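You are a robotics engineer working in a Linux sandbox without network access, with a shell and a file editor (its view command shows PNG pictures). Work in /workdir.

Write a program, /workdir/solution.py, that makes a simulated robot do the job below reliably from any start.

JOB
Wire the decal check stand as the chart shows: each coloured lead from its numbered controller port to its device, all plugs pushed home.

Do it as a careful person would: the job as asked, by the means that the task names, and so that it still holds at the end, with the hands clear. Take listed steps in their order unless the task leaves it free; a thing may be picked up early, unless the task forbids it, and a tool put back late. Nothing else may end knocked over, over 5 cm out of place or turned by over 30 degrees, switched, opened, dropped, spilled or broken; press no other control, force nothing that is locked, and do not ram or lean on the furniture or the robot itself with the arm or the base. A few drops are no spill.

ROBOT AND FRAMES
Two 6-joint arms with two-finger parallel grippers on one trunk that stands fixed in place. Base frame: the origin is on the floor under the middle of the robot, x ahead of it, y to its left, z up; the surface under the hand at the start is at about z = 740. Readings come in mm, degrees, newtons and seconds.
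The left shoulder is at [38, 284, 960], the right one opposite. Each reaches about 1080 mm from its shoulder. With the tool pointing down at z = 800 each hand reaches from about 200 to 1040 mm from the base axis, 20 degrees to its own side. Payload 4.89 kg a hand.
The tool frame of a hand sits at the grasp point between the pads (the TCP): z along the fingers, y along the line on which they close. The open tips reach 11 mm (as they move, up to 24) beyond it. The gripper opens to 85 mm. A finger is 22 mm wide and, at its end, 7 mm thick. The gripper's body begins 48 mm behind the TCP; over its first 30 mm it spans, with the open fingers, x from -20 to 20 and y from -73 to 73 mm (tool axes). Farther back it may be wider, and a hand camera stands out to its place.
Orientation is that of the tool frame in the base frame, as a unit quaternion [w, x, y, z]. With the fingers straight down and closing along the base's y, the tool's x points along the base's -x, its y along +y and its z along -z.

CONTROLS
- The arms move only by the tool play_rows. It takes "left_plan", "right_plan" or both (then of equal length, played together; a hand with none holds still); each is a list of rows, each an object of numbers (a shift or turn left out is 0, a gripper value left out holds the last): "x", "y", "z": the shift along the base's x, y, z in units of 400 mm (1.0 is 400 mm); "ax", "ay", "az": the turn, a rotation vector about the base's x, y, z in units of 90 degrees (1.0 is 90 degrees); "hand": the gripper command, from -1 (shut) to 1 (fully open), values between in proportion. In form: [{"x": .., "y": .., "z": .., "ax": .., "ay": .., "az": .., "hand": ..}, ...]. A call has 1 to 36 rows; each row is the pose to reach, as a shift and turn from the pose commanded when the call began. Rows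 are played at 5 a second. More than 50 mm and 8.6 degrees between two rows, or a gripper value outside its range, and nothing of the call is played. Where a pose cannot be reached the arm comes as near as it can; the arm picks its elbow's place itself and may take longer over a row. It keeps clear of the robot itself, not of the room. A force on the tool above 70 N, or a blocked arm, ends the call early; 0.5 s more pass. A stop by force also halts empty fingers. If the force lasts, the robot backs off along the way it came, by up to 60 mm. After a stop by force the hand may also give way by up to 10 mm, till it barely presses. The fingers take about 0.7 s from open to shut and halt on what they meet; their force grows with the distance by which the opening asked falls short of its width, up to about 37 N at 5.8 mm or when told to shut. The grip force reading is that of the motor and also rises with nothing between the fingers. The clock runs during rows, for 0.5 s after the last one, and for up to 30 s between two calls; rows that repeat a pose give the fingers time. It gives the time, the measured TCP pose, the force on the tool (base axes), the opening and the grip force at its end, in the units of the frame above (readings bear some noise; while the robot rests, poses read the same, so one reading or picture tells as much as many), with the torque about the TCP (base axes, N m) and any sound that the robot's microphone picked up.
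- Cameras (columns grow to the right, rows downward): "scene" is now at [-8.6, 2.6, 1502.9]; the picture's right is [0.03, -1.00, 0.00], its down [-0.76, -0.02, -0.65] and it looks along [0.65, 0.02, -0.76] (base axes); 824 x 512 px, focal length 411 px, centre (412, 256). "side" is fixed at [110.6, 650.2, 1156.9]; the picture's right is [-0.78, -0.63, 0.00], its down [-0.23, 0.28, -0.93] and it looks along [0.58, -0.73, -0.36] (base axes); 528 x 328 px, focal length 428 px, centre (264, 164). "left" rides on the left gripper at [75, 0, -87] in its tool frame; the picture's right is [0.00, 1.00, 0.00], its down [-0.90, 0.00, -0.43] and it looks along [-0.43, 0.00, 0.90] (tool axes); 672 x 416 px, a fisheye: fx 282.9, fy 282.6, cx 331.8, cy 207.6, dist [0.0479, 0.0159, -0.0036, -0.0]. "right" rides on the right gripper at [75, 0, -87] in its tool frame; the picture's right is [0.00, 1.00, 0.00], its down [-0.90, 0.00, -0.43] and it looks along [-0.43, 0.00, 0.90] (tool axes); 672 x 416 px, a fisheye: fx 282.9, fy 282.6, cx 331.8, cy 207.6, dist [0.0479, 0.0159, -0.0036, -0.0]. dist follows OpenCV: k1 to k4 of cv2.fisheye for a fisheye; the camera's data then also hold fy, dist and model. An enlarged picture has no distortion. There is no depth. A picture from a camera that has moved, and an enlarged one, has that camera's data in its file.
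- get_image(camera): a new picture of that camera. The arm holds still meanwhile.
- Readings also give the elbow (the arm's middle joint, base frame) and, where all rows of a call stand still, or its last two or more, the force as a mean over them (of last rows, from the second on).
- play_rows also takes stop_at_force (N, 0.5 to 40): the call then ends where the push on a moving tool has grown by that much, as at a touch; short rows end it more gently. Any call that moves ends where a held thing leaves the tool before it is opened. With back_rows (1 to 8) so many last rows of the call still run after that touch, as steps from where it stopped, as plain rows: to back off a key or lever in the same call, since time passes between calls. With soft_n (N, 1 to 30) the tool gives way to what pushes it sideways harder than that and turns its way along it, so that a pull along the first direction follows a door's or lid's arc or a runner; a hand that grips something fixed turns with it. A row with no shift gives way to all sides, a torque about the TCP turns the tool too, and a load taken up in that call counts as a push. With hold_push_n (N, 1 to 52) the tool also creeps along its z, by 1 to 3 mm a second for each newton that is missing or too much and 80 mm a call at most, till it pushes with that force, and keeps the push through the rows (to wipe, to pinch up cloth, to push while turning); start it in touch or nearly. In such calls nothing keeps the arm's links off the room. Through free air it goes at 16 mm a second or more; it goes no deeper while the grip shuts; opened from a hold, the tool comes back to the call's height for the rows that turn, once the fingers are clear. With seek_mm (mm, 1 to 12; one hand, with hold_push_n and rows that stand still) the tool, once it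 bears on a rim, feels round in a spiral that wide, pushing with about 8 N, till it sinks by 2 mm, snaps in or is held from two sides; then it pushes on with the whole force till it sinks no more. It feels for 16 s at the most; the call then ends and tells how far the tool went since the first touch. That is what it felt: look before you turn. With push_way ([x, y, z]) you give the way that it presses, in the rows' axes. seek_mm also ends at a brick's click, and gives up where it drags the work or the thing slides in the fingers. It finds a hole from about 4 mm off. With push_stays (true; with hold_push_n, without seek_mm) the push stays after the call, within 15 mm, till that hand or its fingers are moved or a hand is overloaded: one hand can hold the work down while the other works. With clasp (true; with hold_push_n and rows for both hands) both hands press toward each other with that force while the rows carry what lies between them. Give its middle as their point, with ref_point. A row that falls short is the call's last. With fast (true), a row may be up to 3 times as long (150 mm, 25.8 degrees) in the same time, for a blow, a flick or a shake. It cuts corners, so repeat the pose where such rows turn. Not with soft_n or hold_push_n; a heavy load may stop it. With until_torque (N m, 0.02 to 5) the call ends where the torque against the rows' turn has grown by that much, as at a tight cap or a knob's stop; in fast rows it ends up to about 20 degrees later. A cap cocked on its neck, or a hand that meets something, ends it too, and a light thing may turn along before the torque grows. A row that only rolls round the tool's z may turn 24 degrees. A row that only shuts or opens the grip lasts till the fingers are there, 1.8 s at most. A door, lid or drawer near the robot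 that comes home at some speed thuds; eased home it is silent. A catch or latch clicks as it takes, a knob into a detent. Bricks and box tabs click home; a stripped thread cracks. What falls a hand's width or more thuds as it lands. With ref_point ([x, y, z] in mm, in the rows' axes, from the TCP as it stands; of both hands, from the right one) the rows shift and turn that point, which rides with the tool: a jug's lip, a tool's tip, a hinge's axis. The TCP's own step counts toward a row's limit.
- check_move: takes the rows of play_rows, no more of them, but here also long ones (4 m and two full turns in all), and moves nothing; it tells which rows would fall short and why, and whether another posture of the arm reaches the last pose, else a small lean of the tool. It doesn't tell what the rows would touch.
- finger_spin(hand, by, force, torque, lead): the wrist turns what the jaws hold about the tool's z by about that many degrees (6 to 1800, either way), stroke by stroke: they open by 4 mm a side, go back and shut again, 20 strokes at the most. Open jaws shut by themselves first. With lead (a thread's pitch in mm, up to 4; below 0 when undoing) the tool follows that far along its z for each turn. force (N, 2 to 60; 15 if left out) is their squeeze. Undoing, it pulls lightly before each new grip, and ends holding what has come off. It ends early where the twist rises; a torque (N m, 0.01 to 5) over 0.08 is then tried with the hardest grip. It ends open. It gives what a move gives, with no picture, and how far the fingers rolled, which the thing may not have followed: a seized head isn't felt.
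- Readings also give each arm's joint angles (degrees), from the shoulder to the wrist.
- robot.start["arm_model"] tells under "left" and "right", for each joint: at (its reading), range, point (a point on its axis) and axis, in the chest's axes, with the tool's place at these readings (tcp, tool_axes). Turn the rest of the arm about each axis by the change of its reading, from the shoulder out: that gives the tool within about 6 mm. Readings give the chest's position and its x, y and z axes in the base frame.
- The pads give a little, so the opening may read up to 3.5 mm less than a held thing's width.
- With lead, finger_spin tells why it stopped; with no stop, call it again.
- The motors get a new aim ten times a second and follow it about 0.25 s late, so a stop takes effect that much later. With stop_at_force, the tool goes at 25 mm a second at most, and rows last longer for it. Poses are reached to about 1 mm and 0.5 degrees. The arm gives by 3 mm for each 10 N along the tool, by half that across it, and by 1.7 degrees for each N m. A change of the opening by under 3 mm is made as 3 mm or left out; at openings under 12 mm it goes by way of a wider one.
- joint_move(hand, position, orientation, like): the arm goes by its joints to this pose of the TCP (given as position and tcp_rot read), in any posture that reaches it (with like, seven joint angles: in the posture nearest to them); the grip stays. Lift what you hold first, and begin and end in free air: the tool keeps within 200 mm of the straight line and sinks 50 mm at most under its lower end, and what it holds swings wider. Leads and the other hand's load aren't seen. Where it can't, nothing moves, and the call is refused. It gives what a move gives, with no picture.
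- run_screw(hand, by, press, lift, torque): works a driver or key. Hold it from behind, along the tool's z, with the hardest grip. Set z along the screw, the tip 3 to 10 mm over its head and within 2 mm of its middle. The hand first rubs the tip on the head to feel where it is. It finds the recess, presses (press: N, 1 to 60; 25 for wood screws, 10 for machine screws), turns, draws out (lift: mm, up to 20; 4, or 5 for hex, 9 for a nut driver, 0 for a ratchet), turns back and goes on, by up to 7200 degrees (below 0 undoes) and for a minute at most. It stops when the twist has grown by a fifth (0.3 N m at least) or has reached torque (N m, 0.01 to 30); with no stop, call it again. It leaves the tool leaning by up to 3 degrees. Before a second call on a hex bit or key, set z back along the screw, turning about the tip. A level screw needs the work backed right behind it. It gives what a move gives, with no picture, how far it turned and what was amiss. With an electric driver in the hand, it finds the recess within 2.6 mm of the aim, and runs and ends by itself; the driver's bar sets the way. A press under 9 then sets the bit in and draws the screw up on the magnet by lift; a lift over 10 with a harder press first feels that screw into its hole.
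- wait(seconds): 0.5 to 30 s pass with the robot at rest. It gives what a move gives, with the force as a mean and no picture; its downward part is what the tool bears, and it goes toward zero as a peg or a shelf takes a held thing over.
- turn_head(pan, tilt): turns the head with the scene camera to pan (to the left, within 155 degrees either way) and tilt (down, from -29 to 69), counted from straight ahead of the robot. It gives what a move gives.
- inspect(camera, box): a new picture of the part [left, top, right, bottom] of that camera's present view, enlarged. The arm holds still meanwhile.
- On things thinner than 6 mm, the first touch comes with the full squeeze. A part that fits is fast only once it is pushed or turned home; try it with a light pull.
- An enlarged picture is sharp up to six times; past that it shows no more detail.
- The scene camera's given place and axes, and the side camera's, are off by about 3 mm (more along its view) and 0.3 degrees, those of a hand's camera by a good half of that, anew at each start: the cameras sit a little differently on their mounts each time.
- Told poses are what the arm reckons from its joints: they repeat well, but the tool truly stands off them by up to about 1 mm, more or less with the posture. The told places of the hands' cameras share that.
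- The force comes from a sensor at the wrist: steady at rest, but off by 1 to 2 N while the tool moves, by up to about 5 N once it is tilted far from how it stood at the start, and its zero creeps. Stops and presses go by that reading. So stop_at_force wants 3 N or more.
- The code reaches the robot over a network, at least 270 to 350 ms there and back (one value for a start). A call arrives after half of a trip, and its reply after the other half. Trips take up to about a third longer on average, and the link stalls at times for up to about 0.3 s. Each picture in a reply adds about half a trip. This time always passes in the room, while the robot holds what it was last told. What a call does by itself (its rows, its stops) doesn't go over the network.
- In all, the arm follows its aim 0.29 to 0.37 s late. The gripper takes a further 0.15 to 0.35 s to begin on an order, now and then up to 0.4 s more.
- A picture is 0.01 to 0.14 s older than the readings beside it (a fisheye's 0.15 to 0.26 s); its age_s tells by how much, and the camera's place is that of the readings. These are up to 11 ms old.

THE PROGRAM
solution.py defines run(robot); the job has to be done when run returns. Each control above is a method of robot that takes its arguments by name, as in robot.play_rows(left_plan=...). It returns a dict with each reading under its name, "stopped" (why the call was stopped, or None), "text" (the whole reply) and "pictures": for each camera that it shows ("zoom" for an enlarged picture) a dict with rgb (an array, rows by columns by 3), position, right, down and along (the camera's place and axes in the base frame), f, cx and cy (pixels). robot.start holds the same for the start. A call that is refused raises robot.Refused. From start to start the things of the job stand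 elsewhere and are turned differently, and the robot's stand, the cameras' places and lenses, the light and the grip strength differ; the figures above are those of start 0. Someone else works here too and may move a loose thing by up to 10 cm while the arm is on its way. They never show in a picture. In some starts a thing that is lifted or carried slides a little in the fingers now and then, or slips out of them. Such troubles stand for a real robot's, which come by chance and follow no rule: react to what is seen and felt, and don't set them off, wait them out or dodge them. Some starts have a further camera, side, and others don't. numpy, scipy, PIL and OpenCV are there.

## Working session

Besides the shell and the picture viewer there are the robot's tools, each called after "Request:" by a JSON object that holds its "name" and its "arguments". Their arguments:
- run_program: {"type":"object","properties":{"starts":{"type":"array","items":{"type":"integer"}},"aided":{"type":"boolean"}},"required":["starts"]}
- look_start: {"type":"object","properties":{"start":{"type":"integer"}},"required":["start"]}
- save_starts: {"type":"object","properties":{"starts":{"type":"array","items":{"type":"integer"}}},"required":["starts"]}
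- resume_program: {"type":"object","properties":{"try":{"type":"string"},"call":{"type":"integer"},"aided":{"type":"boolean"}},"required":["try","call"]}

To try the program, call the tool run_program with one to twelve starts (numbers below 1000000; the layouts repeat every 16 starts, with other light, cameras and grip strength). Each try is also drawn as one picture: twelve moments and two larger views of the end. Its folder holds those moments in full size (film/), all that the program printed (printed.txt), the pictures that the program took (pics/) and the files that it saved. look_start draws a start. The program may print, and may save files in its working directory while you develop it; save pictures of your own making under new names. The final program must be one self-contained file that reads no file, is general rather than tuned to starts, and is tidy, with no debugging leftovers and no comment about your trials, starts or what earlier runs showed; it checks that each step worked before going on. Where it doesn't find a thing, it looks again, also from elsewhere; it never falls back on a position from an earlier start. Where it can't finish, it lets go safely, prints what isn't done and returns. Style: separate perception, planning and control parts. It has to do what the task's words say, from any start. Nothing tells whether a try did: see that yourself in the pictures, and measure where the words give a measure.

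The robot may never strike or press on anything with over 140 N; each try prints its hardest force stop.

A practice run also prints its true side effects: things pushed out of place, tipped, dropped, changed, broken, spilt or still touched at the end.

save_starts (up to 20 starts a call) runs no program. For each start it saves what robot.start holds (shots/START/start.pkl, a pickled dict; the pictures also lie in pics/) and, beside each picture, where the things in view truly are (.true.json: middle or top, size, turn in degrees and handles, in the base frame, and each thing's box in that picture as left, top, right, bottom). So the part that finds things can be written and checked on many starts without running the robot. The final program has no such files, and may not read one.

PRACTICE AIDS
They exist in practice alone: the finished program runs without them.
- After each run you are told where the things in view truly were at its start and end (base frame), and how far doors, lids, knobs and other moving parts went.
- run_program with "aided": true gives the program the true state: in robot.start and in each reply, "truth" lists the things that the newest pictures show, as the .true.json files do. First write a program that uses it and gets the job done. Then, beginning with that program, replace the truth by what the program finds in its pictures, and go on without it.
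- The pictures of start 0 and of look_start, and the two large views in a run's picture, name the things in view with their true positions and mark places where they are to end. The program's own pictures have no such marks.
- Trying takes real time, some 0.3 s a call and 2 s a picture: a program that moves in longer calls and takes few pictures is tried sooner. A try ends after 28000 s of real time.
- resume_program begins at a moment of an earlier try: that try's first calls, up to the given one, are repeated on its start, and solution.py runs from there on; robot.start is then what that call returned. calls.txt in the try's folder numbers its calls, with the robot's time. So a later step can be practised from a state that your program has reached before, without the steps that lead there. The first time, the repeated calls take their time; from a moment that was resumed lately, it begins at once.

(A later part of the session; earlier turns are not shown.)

```bash
cd /workdir && ls && wc -l src/*.py && cat src/a_head.py
```

```text
_m.py
base.py
dbg.py
dev.py
e1.py
e2.py
ed.py
ends.py
ex.py
firsts.py
geo.py
hv.py
lg.sh
mk.py
pics
runs
sheet.py
shots
solution.py
src
src_v1
src_v2
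src_v3
start0
t1.py
t10.py
t11.py
t12.py
t13.py
t13.sh
t2.py
t3.py
t4.py
t5.py
t6.py
t7.py
t8.py
t9.py
v
x1.py
  161 src/a_head.py
  331 src/b_stand.py
  274 src/c_plugs.py
  438 src/d_plan.py
  136 src/e_control.py
  353 src/f_job.py
 1693 total
"""Wire the decal check stand: each coloured lead from its controller port to its device.

Parts: geometry, perception (pictures -> things), planning (things -> grasps and their order),
control (arm motions) and the job that ties them together. Units are mm, degrees and newtons.
"""
from collections import Counter
from contextlib import suppress
from copy import copy
from dataclasses import dataclass, field, replace
from functools import lru_cache
from itertools import permutations

import cv2
import numpy as np
from scipy import ndimage
from scipy.optimize import least_squares, linear_sum_assignment
from scipy.spatial.distance import cdist
from scipy.spatial.transform import Rotation

TABLE_Z = 740.0
PORT_HEIGHT = 30.0          # of a port's middle over the table; the hand cameras measure it anew
BOX_HEIGHT = 60.0
PORT_COUNT = 6
BODY_LENGTH = 30.0          # the part of a plug that is gripped
BODY_HEIGHT = 14.0
SLEEVE_LENGTH = 11.0        # the tapered part between body and cord
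CORD_WIDTH = 4.0
CORD_LENGTH = 390.0
CORD_STEP = 4.0             # between the points of a traced cord
HANDS = ("left", "right")
UP = np.array([0.0, 0.0, 1.0])

# Hue bands of the leads in degrees; the white lead is told by its brightness.
HUES = {"red": (-25, 10), "orange": (10, 35), "yellow": (35, 72), "green": (95, 175), "blue": (200, 255)}
COLOURS = (*HUES, "white")


@dataclass(frozen=True)
class Kind:
    """A kind of connector: the plug's body and metal nose, and the area of its port."""
    name: str
    width: float
    nose: float
    port_area: float
    flat: bool


KINDS = (Kind("jack", 14.0, 14.0, 16.0, False),
         Kind("barrel", 14.0, 9.0, 33.0, False),
         Kind("flat", 18.0, 9.0, 75.0, True))


# ---------------------------------------------------------------------------- geometry

def heading(yaw):
    """The level unit vector at this angle from the base's x."""
    angle = np.radians(yaw)
    return np.stack([np.cos(angle), np.sin(angle), np.zeros_like(angle)], axis=-1)


def wrap(angle):
    return (angle + 180.0) % 360.0 - 180.0


def yaw_of(vector):
    return float(np.degrees(np.arctan2(vector[1], vector[0])))


def level_axes(yaw, pitch=0.0):
    """Rows ahead, left and up of a thing that points along `yaw`, its nose raised by `pitch`."""
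    return Rotation.from_euler("ZY", [yaw, -pitch], degrees=True).as_matrix().T


def tool_rotation(yaw, lean):
    """Fingers down, closing across `yaw`, their tips leaning ahead by `lean`."""
    return Rotation.from_euler("ZY", [yaw, 180.0 - lean], degrees=True)


class Picture:
    """A picture with its camera (pinhole or fisheye)."""

    def __init__(self, data):
        self.rgb = np.ascontiguousarray(data["rgb"])
        self.position = np.array(data["position"], float)
        u, _, vt = np.linalg.svd(np.array([data["right"], data["down"], data["along"]], float))
        self.axes = u @ vt
        self.focal = np.array([data["f"], data.get("fy", data["f"])], float)
        self.centre = np.array([data["cx"], data["cy"]], float)
        self.dist = np.array(data["dist"], float) if data.get("model") == "fisheye" else None
        self.size = np.array(self.rgb.shape[1::-1])

    def moved(self, shift):
        picture = copy(self)
        picture.position = self.position + shift
        return picture

    def project(self, points):
        q = (np.asarray(points, float) - self.position) @ self.axes.T
        if self.dist is None:
            return q[..., :2] / np.maximum(q[..., 2:], 1e-3) * self.focal + self.centre
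        r = np.hypot(q[..., 0], q[..., 1]) + 1e-9
        theta = np.arctan2(r, q[..., 2])
        bent = theta * np.polyval([*self.dist[::-1], 1.0], theta * theta)
        return q[..., :2] * (bent / r)[..., None] * self.focal + self.centre

    def sample(self, points):
        """The colours at which a grid of points is seen; black outside the picture."""
        uv = np.clip(self.project(points), -9999, 9999).astype(np.float32)
        return cv2.remap(self.rgb, uv[..., 0], uv[..., 1], cv2.INTER_LINEAR).astype(np.float32)

    def box_round(self, points):
        uv = self.project(points)
        low = np.clip(uv.min(0), 0, self.size - 20)
        high = np.clip(uv.max(0), low + 20, self.size)
        return [int(v) for v in (*low, *high)]


class Sheet:
    """A grid on a plane in the room: rows run along `first`, columns along `second`."""

    def __init__(self, origin, first, second, first_range, second_range, step):
        self.first, self.second, self.step = np.asarray(first), np.asarray(second), step
        self.corner = np.asarray(origin) + first_range[0] * self.first + second_range[0] * self.second
        self.shape = tuple(int(round((r[1] - r[0]) / step)) + 1 for r in (first_range, second_range))

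    def point(self, row, col):
        row, col = np.asarray(row, float)[..., None], np.asarray(col, float)[..., None]
        return self.corner + self.step * (row * self.first + col * self.second)

    def cell(self, points):
        offset = (np.asarray(points, float) - self.corner) / self.step
        return offset @ self.first, offset @ self.second

    def behind(self, points, eye):
        """Where the lines of sight from `eye` through the points meet the sheet."""
        normal = np.cross(self.first, self.second)
        sight = np.asarray(points, float) - eye
        return eye + sight * ((self.corner - eye) @ normal / (sight @ normal))[..., None]

    def points(self):
        return self.point(np.arange(self.shape[0])[:, None], np.arange(self.shape[1])[None, :])

    def read(self, image, points, outside=0.0):
        """The values of an image on this grid under the points."""
        rows, cols = self.cell(points)
        return ndimage.map_coordinates(image, [rows, cols], order=1, cval=outside)

    def cells(self, length):
        """A length as an odd number of cells."""
        return int(length / self.step) | 1


def level_sheet(origin, yaw, ahead, aside, step):
    return Sheet(origin, heading(yaw), heading(yaw + 90), ahead, aside, step)


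def block_corners(origin, yaw, ahead, aside, up):
    return np.array([origin + a * heading(yaw) + s * heading(yaw + 90) + u * UP
                     for a in ahead for s in aside for u in up])
```

```bash
cd /workdir && cat src/d_plan.py
```

```text
# ---------------------------------------------------------------------------- planning: poses and reach

LEAN = 3.0                  # keeps the wrist back from the devices
FINGER_WIDTH = 22.0
FINGER_THICKNESS = 7.0
FINGER_REACH = 24.0         # of the nearly shut tips beyond the TCP
ARM_AXES = {"left": np.array([60.0, 420.0]), "right": np.array([60.0, -420.0])}      # about which the arms swing
LEAST_REACH = 305.0         # from that axis, with the tool pointing down
MOST_REACH = {790.0: 920.0, 860.0: 910.0, 940.0: 888.0, 1120.0: 790.0}                # by the TCP's height
LYING_Z = TABLE_Z + BODY_HEIGHT / 2


@dataclass
class Pose:
    position: np.ndarray
    yaw: float
    lean: float = LEAN

    @property
    def rotation(self):
        return tool_rotation(self.yaw, self.lean)

    def shifted(self, shift):
        return replace(self, position=self.position + shift)

    def at_height(self, z):
        return self.shifted((z - self.position[2]) * UP)

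    def towards(self, other, part):
        return Pose(*(mine + part * (its - mine) for mine, its in
                      ((self.position, other.position), (self.yaw, other.yaw), (self.lean, other.lean))))


def pose_of_tips(place, yaw, lean=LEAN):
    """The pose that puts the middle of the nearly shut finger tips at a place."""
    return Pose(place - tool_rotation(yaw, lean).apply([0, 0, FINGER_REACH]), yaw, lean)


def in_tool(plug, position, rotation):
    return replace(plug, place=rotation.inv().apply(plug.place - position), axes=rotation.inv().apply(plug.axes))


def in_room(held, position, rotation):
    return replace(held, place=position + rotation.apply(held.place), axes=rotation.apply(held.axes))


def aim_plug(held, tip, yaw, pitch=0.0):
    """The pose that holds a plug along `yaw`, nose up by `pitch`, with its tip at a place; `held` is in tool axes."""
    lean = float(np.clip(np.degrees(np.arctan2(held.axes[0, 2], -held.axes[0, 0])) + pitch, -6, 22))
    return Pose(tip - tool_rotation(yaw, lean).apply(held.tip), yaw, lean)


def spare_reach(hand, places):
    """How far the places lie within the ring in which a hand can work."""
    distance = np.linalg.norm(places[..., :2] - ARM_AXES[hand], axis=-1)
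    return np.minimum(MOST_REACH[790.0] - distance, distance - LEAST_REACH)


def shared_reach(*places):
    """The spare reach of the hand that is best for all these places (or arrays of places)."""
    return np.max([np.min(np.broadcast_arrays(*(spare_reach(hand, p) for p in places)), axis=0) for hand in HANDS], axis=0)


def best_hand(*places):
    return max(HANDS, key=lambda hand: min(spare_reach(hand, place) for place in places))


def within_reach(hand, pose):
    """A pose in free air, drawn in as far as the arm needs it."""
    out = np.r_[pose.position[:2] - ARM_AXES[hand], 0]
    most = np.interp(pose.position[2], list(MOST_REACH), list(MOST_REACH.values()))
    return pose.shifted(out * (np.clip(np.linalg.norm(out), LEAST_REACH, most) / np.linalg.norm(out) - 1))


def wrist_yaw(hand, place, yaw):
    """The yaw, counted the way round that the wrist can turn to it."""
    out = place[:2] - ARM_AXES[hand]
    bearing = yaw_of(out) + (-10 if hand == "right" else 10)
    return bearing + wrap(yaw - bearing)


# ---------------------------------------------------------------------------- planning: grasps

PINCH_OPENING = 15.0
LITTLE = 4                  # mm2 of clutter that count as none


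@dataclass
class Grasp:
    """How the fingers take a plug or a cord; it isn't `free` if they would be stopped or take more."""
    pose: Pose
    opening: float
    free: bool = True
    cost: float = 0.0
    cord_index: int = 0         # the point of the cord that is pinched


def hand_has_room(stand, place, yaw):
    """Whether a hand that reaches down here keeps off the stand and the plugs in it."""
    turn, gap = np.radians(yaw - stand.yaw), stand.gap(place)
    if gap < 24 + 33 * abs(np.sin(turn)) + 70 * max(-np.cos(turn), 0):
        return False
    return all(np.hypot(max(gap - 28, 0), stand.side(place) - stand.side(port.place)) > 38
               for port in stand.ports if port.done)


def easy_yaw(stand, yaw):
    """This yaw or its opposite, whichever faces the stand."""
    return stand.yaw + wrap(2 * (yaw - stand.yaw)) / 2


def finger_zone(opening):
    """Along and across: what the fingers land on or sweep together."""
    along, across = FINGER_WIDTH / 2 + 1.5, opening / 2 + FINGER_THICKNESS + 1.5
    return (-along, along), (-across, across)


def grasp_plug(stand, obstacles, plug, ahead, yaw):
    """The best grasp so far ahead of a plug's middle; the tips stay above the cords that lie beside it."""
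    half, along = plug.kind.width / 2, FINGER_WIDTH / 2 + 3
    on_it = obstacles.area(plug.place, plug.yaw, (ahead - along, ahead + along), (2.5 - half, half - 2.5))
    grasps = []
    for play, aside in ((6, 0), (4, 0), (5, 2.5), (5, -2.5), (2.5, 0)):
        place, opening = plug.place + [ahead, aside, 0] @ plug.axes, 2 * (half + play)
        beside, bulk = (obstacles.area(place, yaw, *finger_zone(opening), bulky) for bulky in (False, True))
        place[2] = TABLE_Z + (CORD_WIDTH + 0.6 if beside > LITTLE else 1.5)
        in_the_way = on_it + 3 * bulk + 500 * (not hand_has_room(stand, place, yaw))
        cost = (0.05 * (6 - play) + 0.04 * abs(aside) + (beside > LITTLE) * (0.4 + beside / 300)
                + (in_the_way > LITTLE) * (1.5 + in_the_way / 100))
        grasps.append(Grasp(pose_of_tips(place, yaw), opening, in_the_way <= LITTLE, cost))
    return min(grasps, key=lambda grasp: grasp.cost)


def plan_grasp(stand, obstacles, plug):
    """The grasp with which a plug is lifted and plugged in."""
    grasps = [(grasp_plug(stand, obstacles, plug, ahead, plug.yaw), ahead) for ahead in (-3.0, 1.0, -7.0)]
    grasp = min(grasps, key=lambda pair: pair[0].cost + 0.05 * abs(pair[1] + 3))[0]
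    if obstacles.area(plug.place, plug.yaw, (0, BODY_LENGTH / 2 + plug.kind.nose - 3), (-1.5, 1.5)) > 2 * LITTLE:
        return replace(grasp, free=False, cost=grasp.cost + 1)
    return grasp


def pinch_cord(stand, obstacles, cord, index):
    """The grasp of a cord at one of its points."""
    before, after = cord[index] - cord[index - 3], cord[index + 3] - cord[index]
    yaw = easy_yaw(stand, yaw_of(before + after))
    place = np.array([*cord[index - 2:index + 3, :2].mean(0), TABLE_Z + 0.8])
    clutter = (obstacles.area(place, yaw, *finger_zone(PINCH_OPENING))
               + 500 * (not hand_has_room(stand, place, yaw) or stand.gap(place) > stand.room - 12))
    cost = (0.4 + index * CORD_STEP / 150 + (clutter > LITTLE) * (1.5 + clutter / 60)
            + abs(wrap(yaw_of(after) - yaw_of(before))) / 60)
    return Grasp(pose_of_tips(place, yaw, 0.0), PINCH_OPENING, clutter <= LITTLE, cost, index)


# ---------------------------------------------------------------------------- planning: moving a plug on the table

COVERED, UNCOVERED = 36.0, 48.0         # from a plug's middle to the V of a finished cord
DRAG_STEP = 5.0
NUDGE = 48.0


@dataclass
class Shift:
    """Slide a plug along the table: by itself, by the cord behind it or with the shut fingers."""
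    grasp: Grasp
    way: np.ndarray
    cost: float


@dataclass
class Step:
    """Put a loose end into its port; or else lay it at `rest` for later, or `draw` its lead out from under others."""
    end: LooseEnd
    port: Port
    rest: np.ndarray = None
    draw: Shift = None
    cost: float = 0.0


def stray(stand, places, axes):
    """How far plugs at these places, pointing along the axes, lie outside where they can be seen and taken."""
    gap, half_width = stand.gap(places), max(abs(stand.side(port.place)) for port in stand.ports) + 55
    off_edge = np.maximum(gap, stand.gap(places - 45 * axes)) + 45 - stand.room
    near_arm = [LEAST_REACH + 15 - np.linalg.norm(places[..., :2] - axis, axis=-1) for axis in ARM_AXES.values()]
    return np.maximum([75 - gap, off_edge, np.abs(stand.side(places)) - half_width, *near_arm], 0).sum(0)


def resting_cost(stand, obstacles, colour, places, axes):
    """How badly a plug would lie at these places, pointing along the axes."""
    crowding = sum(np.maximum(room - obstacles.distance(places + ahead * axes), 0)
                   for ahead, room in ((-24, 10), (-3, 26), (22, 12)))
    taut = sum(np.maximum(np.linalg.norm(places - stand.home(port).tail, axis=-1) - CORD_LENGTH + 50, 0)
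               for port in stand.seated(colour))
    return crowding / 6 + (stray(stand, places, axes) + taut) / 10


def laying_costs(view, obstacles, step, earlier, moves):
    """For each move, how badly a plug would then lie while the earlier leads are wired."""
    stand, plug, bend = view.stand, step.end.plug, step.end.cord[-1]
    places, way, home = plug.place + moves, np.linalg.norm(moves, axis=1), stand.home(step.port).place
    cost = (resting_cost(stand, obstacles, plug.colour, places, plug.axes[0])
            + 0.3 * (way > 1) + way / 200 + (way / 170) ** 2 + np.linalg.norm(places - home, axis=1) / 1500
            + np.maximum(np.linalg.norm(plug.place - bend) - 30 - np.linalg.norm(places - bend, axis=1), 0) / 60
            + 50 * (shared_reach(places, plug.place) < 0) + (0.8 if earlier else 20) * (shared_reach(places, home) < 5))
    for colour in earlier:
        cost += np.clip((UNCOVERED - stand.off_cord(colour, places)) / 8, 0, 3.5 if stand.free(colour) else 1)
    for other in (other.place for other in view.known if other.colour != plug.colour):
        part = np.clip((places - bend) @ (other - bend) / (np.sum((places - bend) ** 2, axis=1) + 1), 0, 1)
        cost += np.maximum(28 - np.linalg.norm(bend + part[:, None] * (places - bend) - other, axis=1), 0) / 14
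        cost += np.maximum(46 - np.linalg.norm(places - other, axis=1), 0) / 25
    return cost


def plan_rest(view, steps, earlier):
    """The step that lays one of a lead's plugs aside, with room left for the other; its cost is less the gain."""
    moves = level_sheet(np.zeros(3), view.stand.yaw, (-160, 160), (-320, 320), 8.0).points().reshape(-1, 3)
    way = np.linalg.norm(moves, axis=1)
    obstacles = view.obstacles(*(step.end for step in steps))
    costs = [laying_costs(view, obstacles, step, earlier, moves) for step in steps]
    bend = np.mean([step.end.cord[-1] for step in steps], axis=0)

    def squeeze(right, left):
        """High where the plugs would lie close together or with their cord crossed."""
        apart = np.cross(right - bend, left - bend)[..., 2] / (np.linalg.norm(right - bend, axis=-1) + 1)
        return np.clip((24 - apart) / 8, 0, 3) + np.maximum(46 - np.linalg.norm(left - right, axis=-1), 0) / 15

    options = []
    for index, step in enumerate(steps):
        places, cost = step.end.plug.place + moves, costs[index] + 99 * (way < 14)
        if len(steps) == 2:
            other, turn = steps[1 - index].end.plug.place, slice(None, None, 1 - 2 * index)
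            cost = cost + squeeze(*(places, other)[turn])
            best = np.argsort(cost)[:300]
            places = places[best]
            cost = cost[best] + np.min(costs[1 - index] + squeeze(*(places[:, None], other + moves)[turn]), axis=1)
        options.append(replace(step, rest=places[cost.argmin()], cost=cost.min() - np.sum(costs, axis=0)[way.argmin()]))
    return min(options, key=lambda step: step.cost)


def trail(chain, ways):
    """Drag the first point of a chain along each of the ways; yields how the chains lie after each step."""
    links = np.linalg.norm(np.diff(chain, axis=0), axis=1)
    chains = np.repeat(chain[None], len(ways), axis=0)
    while True:
        chains[:, 0] += DRAG_STEP * ways
        for k, link in enumerate(links):
            slack = chains[:, k + 1] - chains[:, k]
            chains[:, k + 1] = chains[:, k] + slack * link / (np.linalg.norm(slack, axis=1)[:, None] + 1e-9)
        yield chains


def shifts(stand, obstacles, end, grasp, whim):
    """For one grasp, the best shift of each length."""
    plug, cord, index = end.plug, end.cord, grasp.cord_index
    turns = np.arange(-75, 76, 15) if index else np.arange(-180, 180, 20)
    ways = heading(turns + (yaw_of(cord[index + 3] - cord[index - 3]) if index else plug.yaw))
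    chain = np.vstack([cord[index:0:-2], cord[0], plug.place]) * [1, 1, 0] + LYING_Z * UP
    on_the_way = grasp.cost + 0.6 * np.sin(np.radians(turns)) ** 2 + whim(len(turns))
    for count, chains in zip(range(1, 19 if plug.score else 41), trail(chain, ways)):
        fingers = grasp.pose.position + count * DRAG_STEP * ways
        if index:
            places, axes = chains[:, -1], chains[:, -1] - chains[:, -2]
            axes = axes / np.linalg.norm(axes, axis=1)[:, None]
        else:
            places, axes = plug.place + count * DRAG_STEP * ways, plug.axes[0]
        on_the_way = (on_the_way + 0.04 + 0.2 * (obstacles.distance(fingers) < 13)
                      + 0.08 * (obstacles.distance(places - BODY_LENGTH / 2 * axes) < 7))
        cost = (on_the_way + resting_cost(stand, obstacles, plug.colour, places, axes)
                + np.maximum(70 - stand.gap(fingers), 0) / 10 + 9 * (shared_reach(fingers, grasp.pose.position) < 0))
        if count >= 5:
            yield Shift(grasp, count * DRAG_STEP * ways[cost.argmin()], cost.min())


def nudges(stand, obstacles, plug, yaw, whim):
    """Pushes at a plug's nose that take it out from beside another plug."""
    if obstacles.area(plug.place, plug.yaw, (-12, 12), (-24, 24), bulky=True) <= LITTLE:
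        return
    way = -NUDGE * plug.axes[0]
    for aside in (-3, 3):
        place = plug.tip + [FINGER_WIDTH / 2 + 4, aside, 1.5 - BODY_HEIGHT / 2] @ plug.axes
        clutter = obstacles.area(place, plug.yaw, (-NUDGE, FINGER_WIDTH / 2 + 2), (-8, 8))
        if hand_has_room(stand, place, yaw):
            cost = 2.2 + clutter / 80 + stray(stand, plug.place + way, plug.axes[0]) / 25 + whim(1)[0]
            yield Shift(Grasp(pose_of_tips(place, yaw), 0.0), way, cost)


def whims(tries):
    """A source of random costs that grow with the tries, so that what failed isn't done the same way again."""
    chance = np.random.default_rng(tries)
    return lambda count: min(0.7 * tries, 3.0) * (chance.random(count) + chance.random())


def plan_shift(stand, near, wide, end, tries):
    """The short slide that frees a plug from what lies on or beside it.

    `near` holds the obstacles as seen from close by, `wide` those on the whole table.
    """
    plug, cord, whim = end.plug, end.cord, whims(tries)
    yaw = easy_yaw(stand, plug.yaw)
    grasps = [grasp_plug(stand, near, plug, ahead, yaw) for ahead in (-3, -11, -19, -28, 7, 15) if plug.score]
    grasps += [pinch_cord(stand, near, cord, index) for index in range(3, min(len(cord) - 3, 30), 2)]
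    options = [shift for grasp in sorted(grasps, key=lambda grasp: grasp.cost)[:8]
               for shift in shifts(stand, wide, end, grasp, whim)]
    return min([*options, *nudges(stand, near, plug, yaw, whim)], key=lambda shift: shift.cost, default=None)


# ---------------------------------------------------------------------------- planning: drawing a lead out

def beyond_cord(stand, colour, places):
    """How far the places lie beyond where a finished cord can be dragged."""
    return (sum(np.linalg.norm(places - stand.home(port).tail, axis=-1) for port in stand.seated(colour)) - CORD_LENGTH) / 2


def draw_by(stand, obstacles, grasp, trailing, whim):
    """The best pull with one grasp, to the free strip along the table's edge.

    `trailing` holds, for each finished cord that the lead touches, its colour and the length that has to pass it.
    """
    start = grasp.pose.position
    goals = level_sheet(stand.at(stand.room - 50, 0, start[2]), stand.yaw, (0, 40), (-400, 400), 20.0).points().reshape(-1, 3)
    paths, lengths = np.linspace(start, goals, 30), np.linalg.norm(goals - start, axis=1)
    off_cords = np.min([stand.off_cord(colour, paths) for colour in stand.finished()], axis=0)
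    rough = 0.002 + 0.03 * np.clip(1 - off_cords / 25, 0, 1) + 0.01 * (obstacles.distance(paths) < 13)
    left_in = np.max([length + 80 - beyond_cord(stand, colour, goals) for colour, length in trailing], axis=0)
    cost = (grasp.cost + lengths * rough.mean(0) + np.maximum(left_in, 0) / 70 + whim(len(goals))
            + np.maximum(35 - obstacles.distance(goals), 0) / 12 + stray(stand, goals, np.zeros(3)) / 10
            + 50 * (shared_reach(goals, start) < 0) + 50 * (lengths < 50))
    return Shift(grasp, goals[cost.argmin()] - start, cost.min())


def plan_draw(view, ends, tries):
    """The pull that takes a loose lead out from under or through the finished cords; None if it lies clear of them."""
    stand, whim = view.stand, whims(tries)
    touches = [(colour, end, k) for colour in stand.finished() for end in ends
               for k in np.flatnonzero(view.touches(colour, np.vstack([end.plug.tail, end.cord])))]
    if not touches:
        return None
    others, options = view.obstacles(*ends), []
    for end in ends:
        obstacles, cord = view.obstacles(end), view.on_table(end.cord)
        grasps = [grasp_plug(stand, obstacles, end.plug, ahead, easy_yaw(stand, end.plug.yaw)) for ahead in (-3, -11, 5)]
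        for grasp in grasps + [pinch_cord(stand, obstacles, cord, k) for k in range(4, len(cord) - 3, 3)]:
            along = grasp.cord_index * CORD_STEP
            trailing = {(colour, along if other is end and k <= grasp.cord_index else CORD_LENGTH - along)
                        for colour, other, k in touches}
            grasp.cost += 0.5 * bool(along) + 3 * (not grasp.free)
            options.append(draw_by(stand, others, grasp, trailing, whim))
    return min(options, key=lambda shift: shift.cost)


# ---------------------------------------------------------------------------- planning: the order

@dataclass
class Record:
    """The order of the leads as last planned, and for each port what has been tried with its plug."""
    order: tuple = ()
    setbacks: Counter = field(default_factory=Counter)
    shifts: Counter = field(default_factory=Counter)
    rests: Counter = field(default_factory=Counter)

    def tries(self, port):
        return self.setbacks[port] + self.shifts[port] + max(self.rests[port] - 3, 0)


def plan_order(stand, loose, record):
    """The leads' colours in the order that has the fewest plugs moved aside and takes upper leads first."""
    places = level_sheet(stand.at(0, 0, LYING_Z), stand.yaw, (-stand.room, 0), (-500, 500), 10.0).points()
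    places = places[stray(stand, places, heading(stand.yaw)) == 0]
    uncovered = {colour: stand.off_cord(colour, places) > UNCOVERED for colour in COLOURS}
    clear = {colour: cdist(places, np.vstack([np.vstack([end.plug.place, end.cord]) for end in ends])).min(1) > 26
             for colour, ends in loose.items()}
    finished = stand.finished()
    covering = {end: {colour for colour in loose if stand.off_cord(colour, end.plug.place) < COVERED}
                for ends in loose.values() for end in ends}

    @lru_cache(maxsize=None)
    def moving_cost(end, earlier, lying):
        free = np.all([uncovered[c] for c in (*earlier, *finished)] + [clear[c] for c in lying - {end.plug.colour}], axis=0)
        way = np.linalg.norm(places[free] - end.plug.place, axis=1).min(initial=200)
        return 0.5 + way / 200 + (way / 100) ** 2

    def order_cost(order):
        ports = stand.free(order[0])
        cost = (1.2 * max(min(map(record.tries, ports)) - 2, 0) - 6 * (len(ports) == 1)
                - 1.5 * (order == tuple(filter(loose.get, record.order))))
        for turn, colour in enumerate(order):
            for end in loose[colour]:
                moved_at = [k for k in range(turn) if order[k] in covering[end]]
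                if moved_at:
                    cost += moving_cost(end, frozenset(order[:turn]), frozenset(order[moved_at[0]:]))
                cost += sum(1.4 - distance / 200 + 2 * (distance < 10) for distance, other in end.crossings
                            if other in order[turn:])
        return cost

    return min(permutations(loose), key=order_cost)


def pair_up(stand, ends):
    """A step to its port for each end of a lead, such that the cord needn't cross itself."""
    ports = stand.free(ends[0].plug.colour)
    if len(ends) < len(ports):
        ports.sort(key=lambda port: np.linalg.norm(port.place - ends[0].plug.place))
    ends = sorted(ends, key=lambda end: stand.side(end.cord[len(end.cord) // 2:]).mean())
    return [Step(end, port) for end, port in zip(ends, ports)]


def plug_in_cost(view, step, other):
    """Low for the end that is easy to take, near its port, and whose cord won't come over the other plug."""
    stand, end, plug = view.stand, step.end, step.end.plug
    grasp = plan_grasp(stand, view.obstacles(end.stump(80)), plug)
    cost = (min(grasp.cost, 2.0) + np.linalg.norm(plug.place - step.port.place) / 400
            + 2 * (plug.score < 0.2) + 1.0 * (shared_reach(plug.place, stand.home(step.port).place) < 0))
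    if other is not step:
        cord = stand.home(step.port).tail - end.cord[-1]
        to_the_left = (other.end.plug.place - end.cord[-1]) @ heading(yaw_of(cord) + 90)
        cost += np.clip((30 - to_the_left * np.sign(stand.side(other.port.place) - stand.side(step.port.place))) / 12, 0, 2)
    return cost


def plan_step(view, record):
    """The next step, or None: plug the first lead in, once the plugs that it would cover are laid aside."""
    stand, loose = view.stand, view.loose_ends()
    if not loose:
        return None
    order = record.order = plan_order(stand, loose, record)
    steps = {colour: pair_up(stand, ends) for colour, ends in loose.items()}
    log("order", *order)

    rests = [plan_rest(view, steps[colour], set(COLOURS) - set(order[turn:])) for turn, colour in enumerate(order)
             if turn and all(step.end.plug.score > 0.25 and record.rests[step.port] < 3 for step in steps[colour])
             and any(stand.off_cord(order[0], step.end.plug.place) < COVERED for step in steps[colour])]
    if any(step.cost < -0.2 for step in rests):
        return min(rests, key=lambda step: step.cost)
    pair = steps[order[0]]
    step, _ = min(zip(pair, pair[::-1]), key=lambda two: plug_in_cost(view, *two) + 0.7 * record.tries(two[0].port))
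    return step if shared_reach(step.end.plug.place, stand.home(step.port).place) >= 0 else plan_rest(view, pair, ())
```

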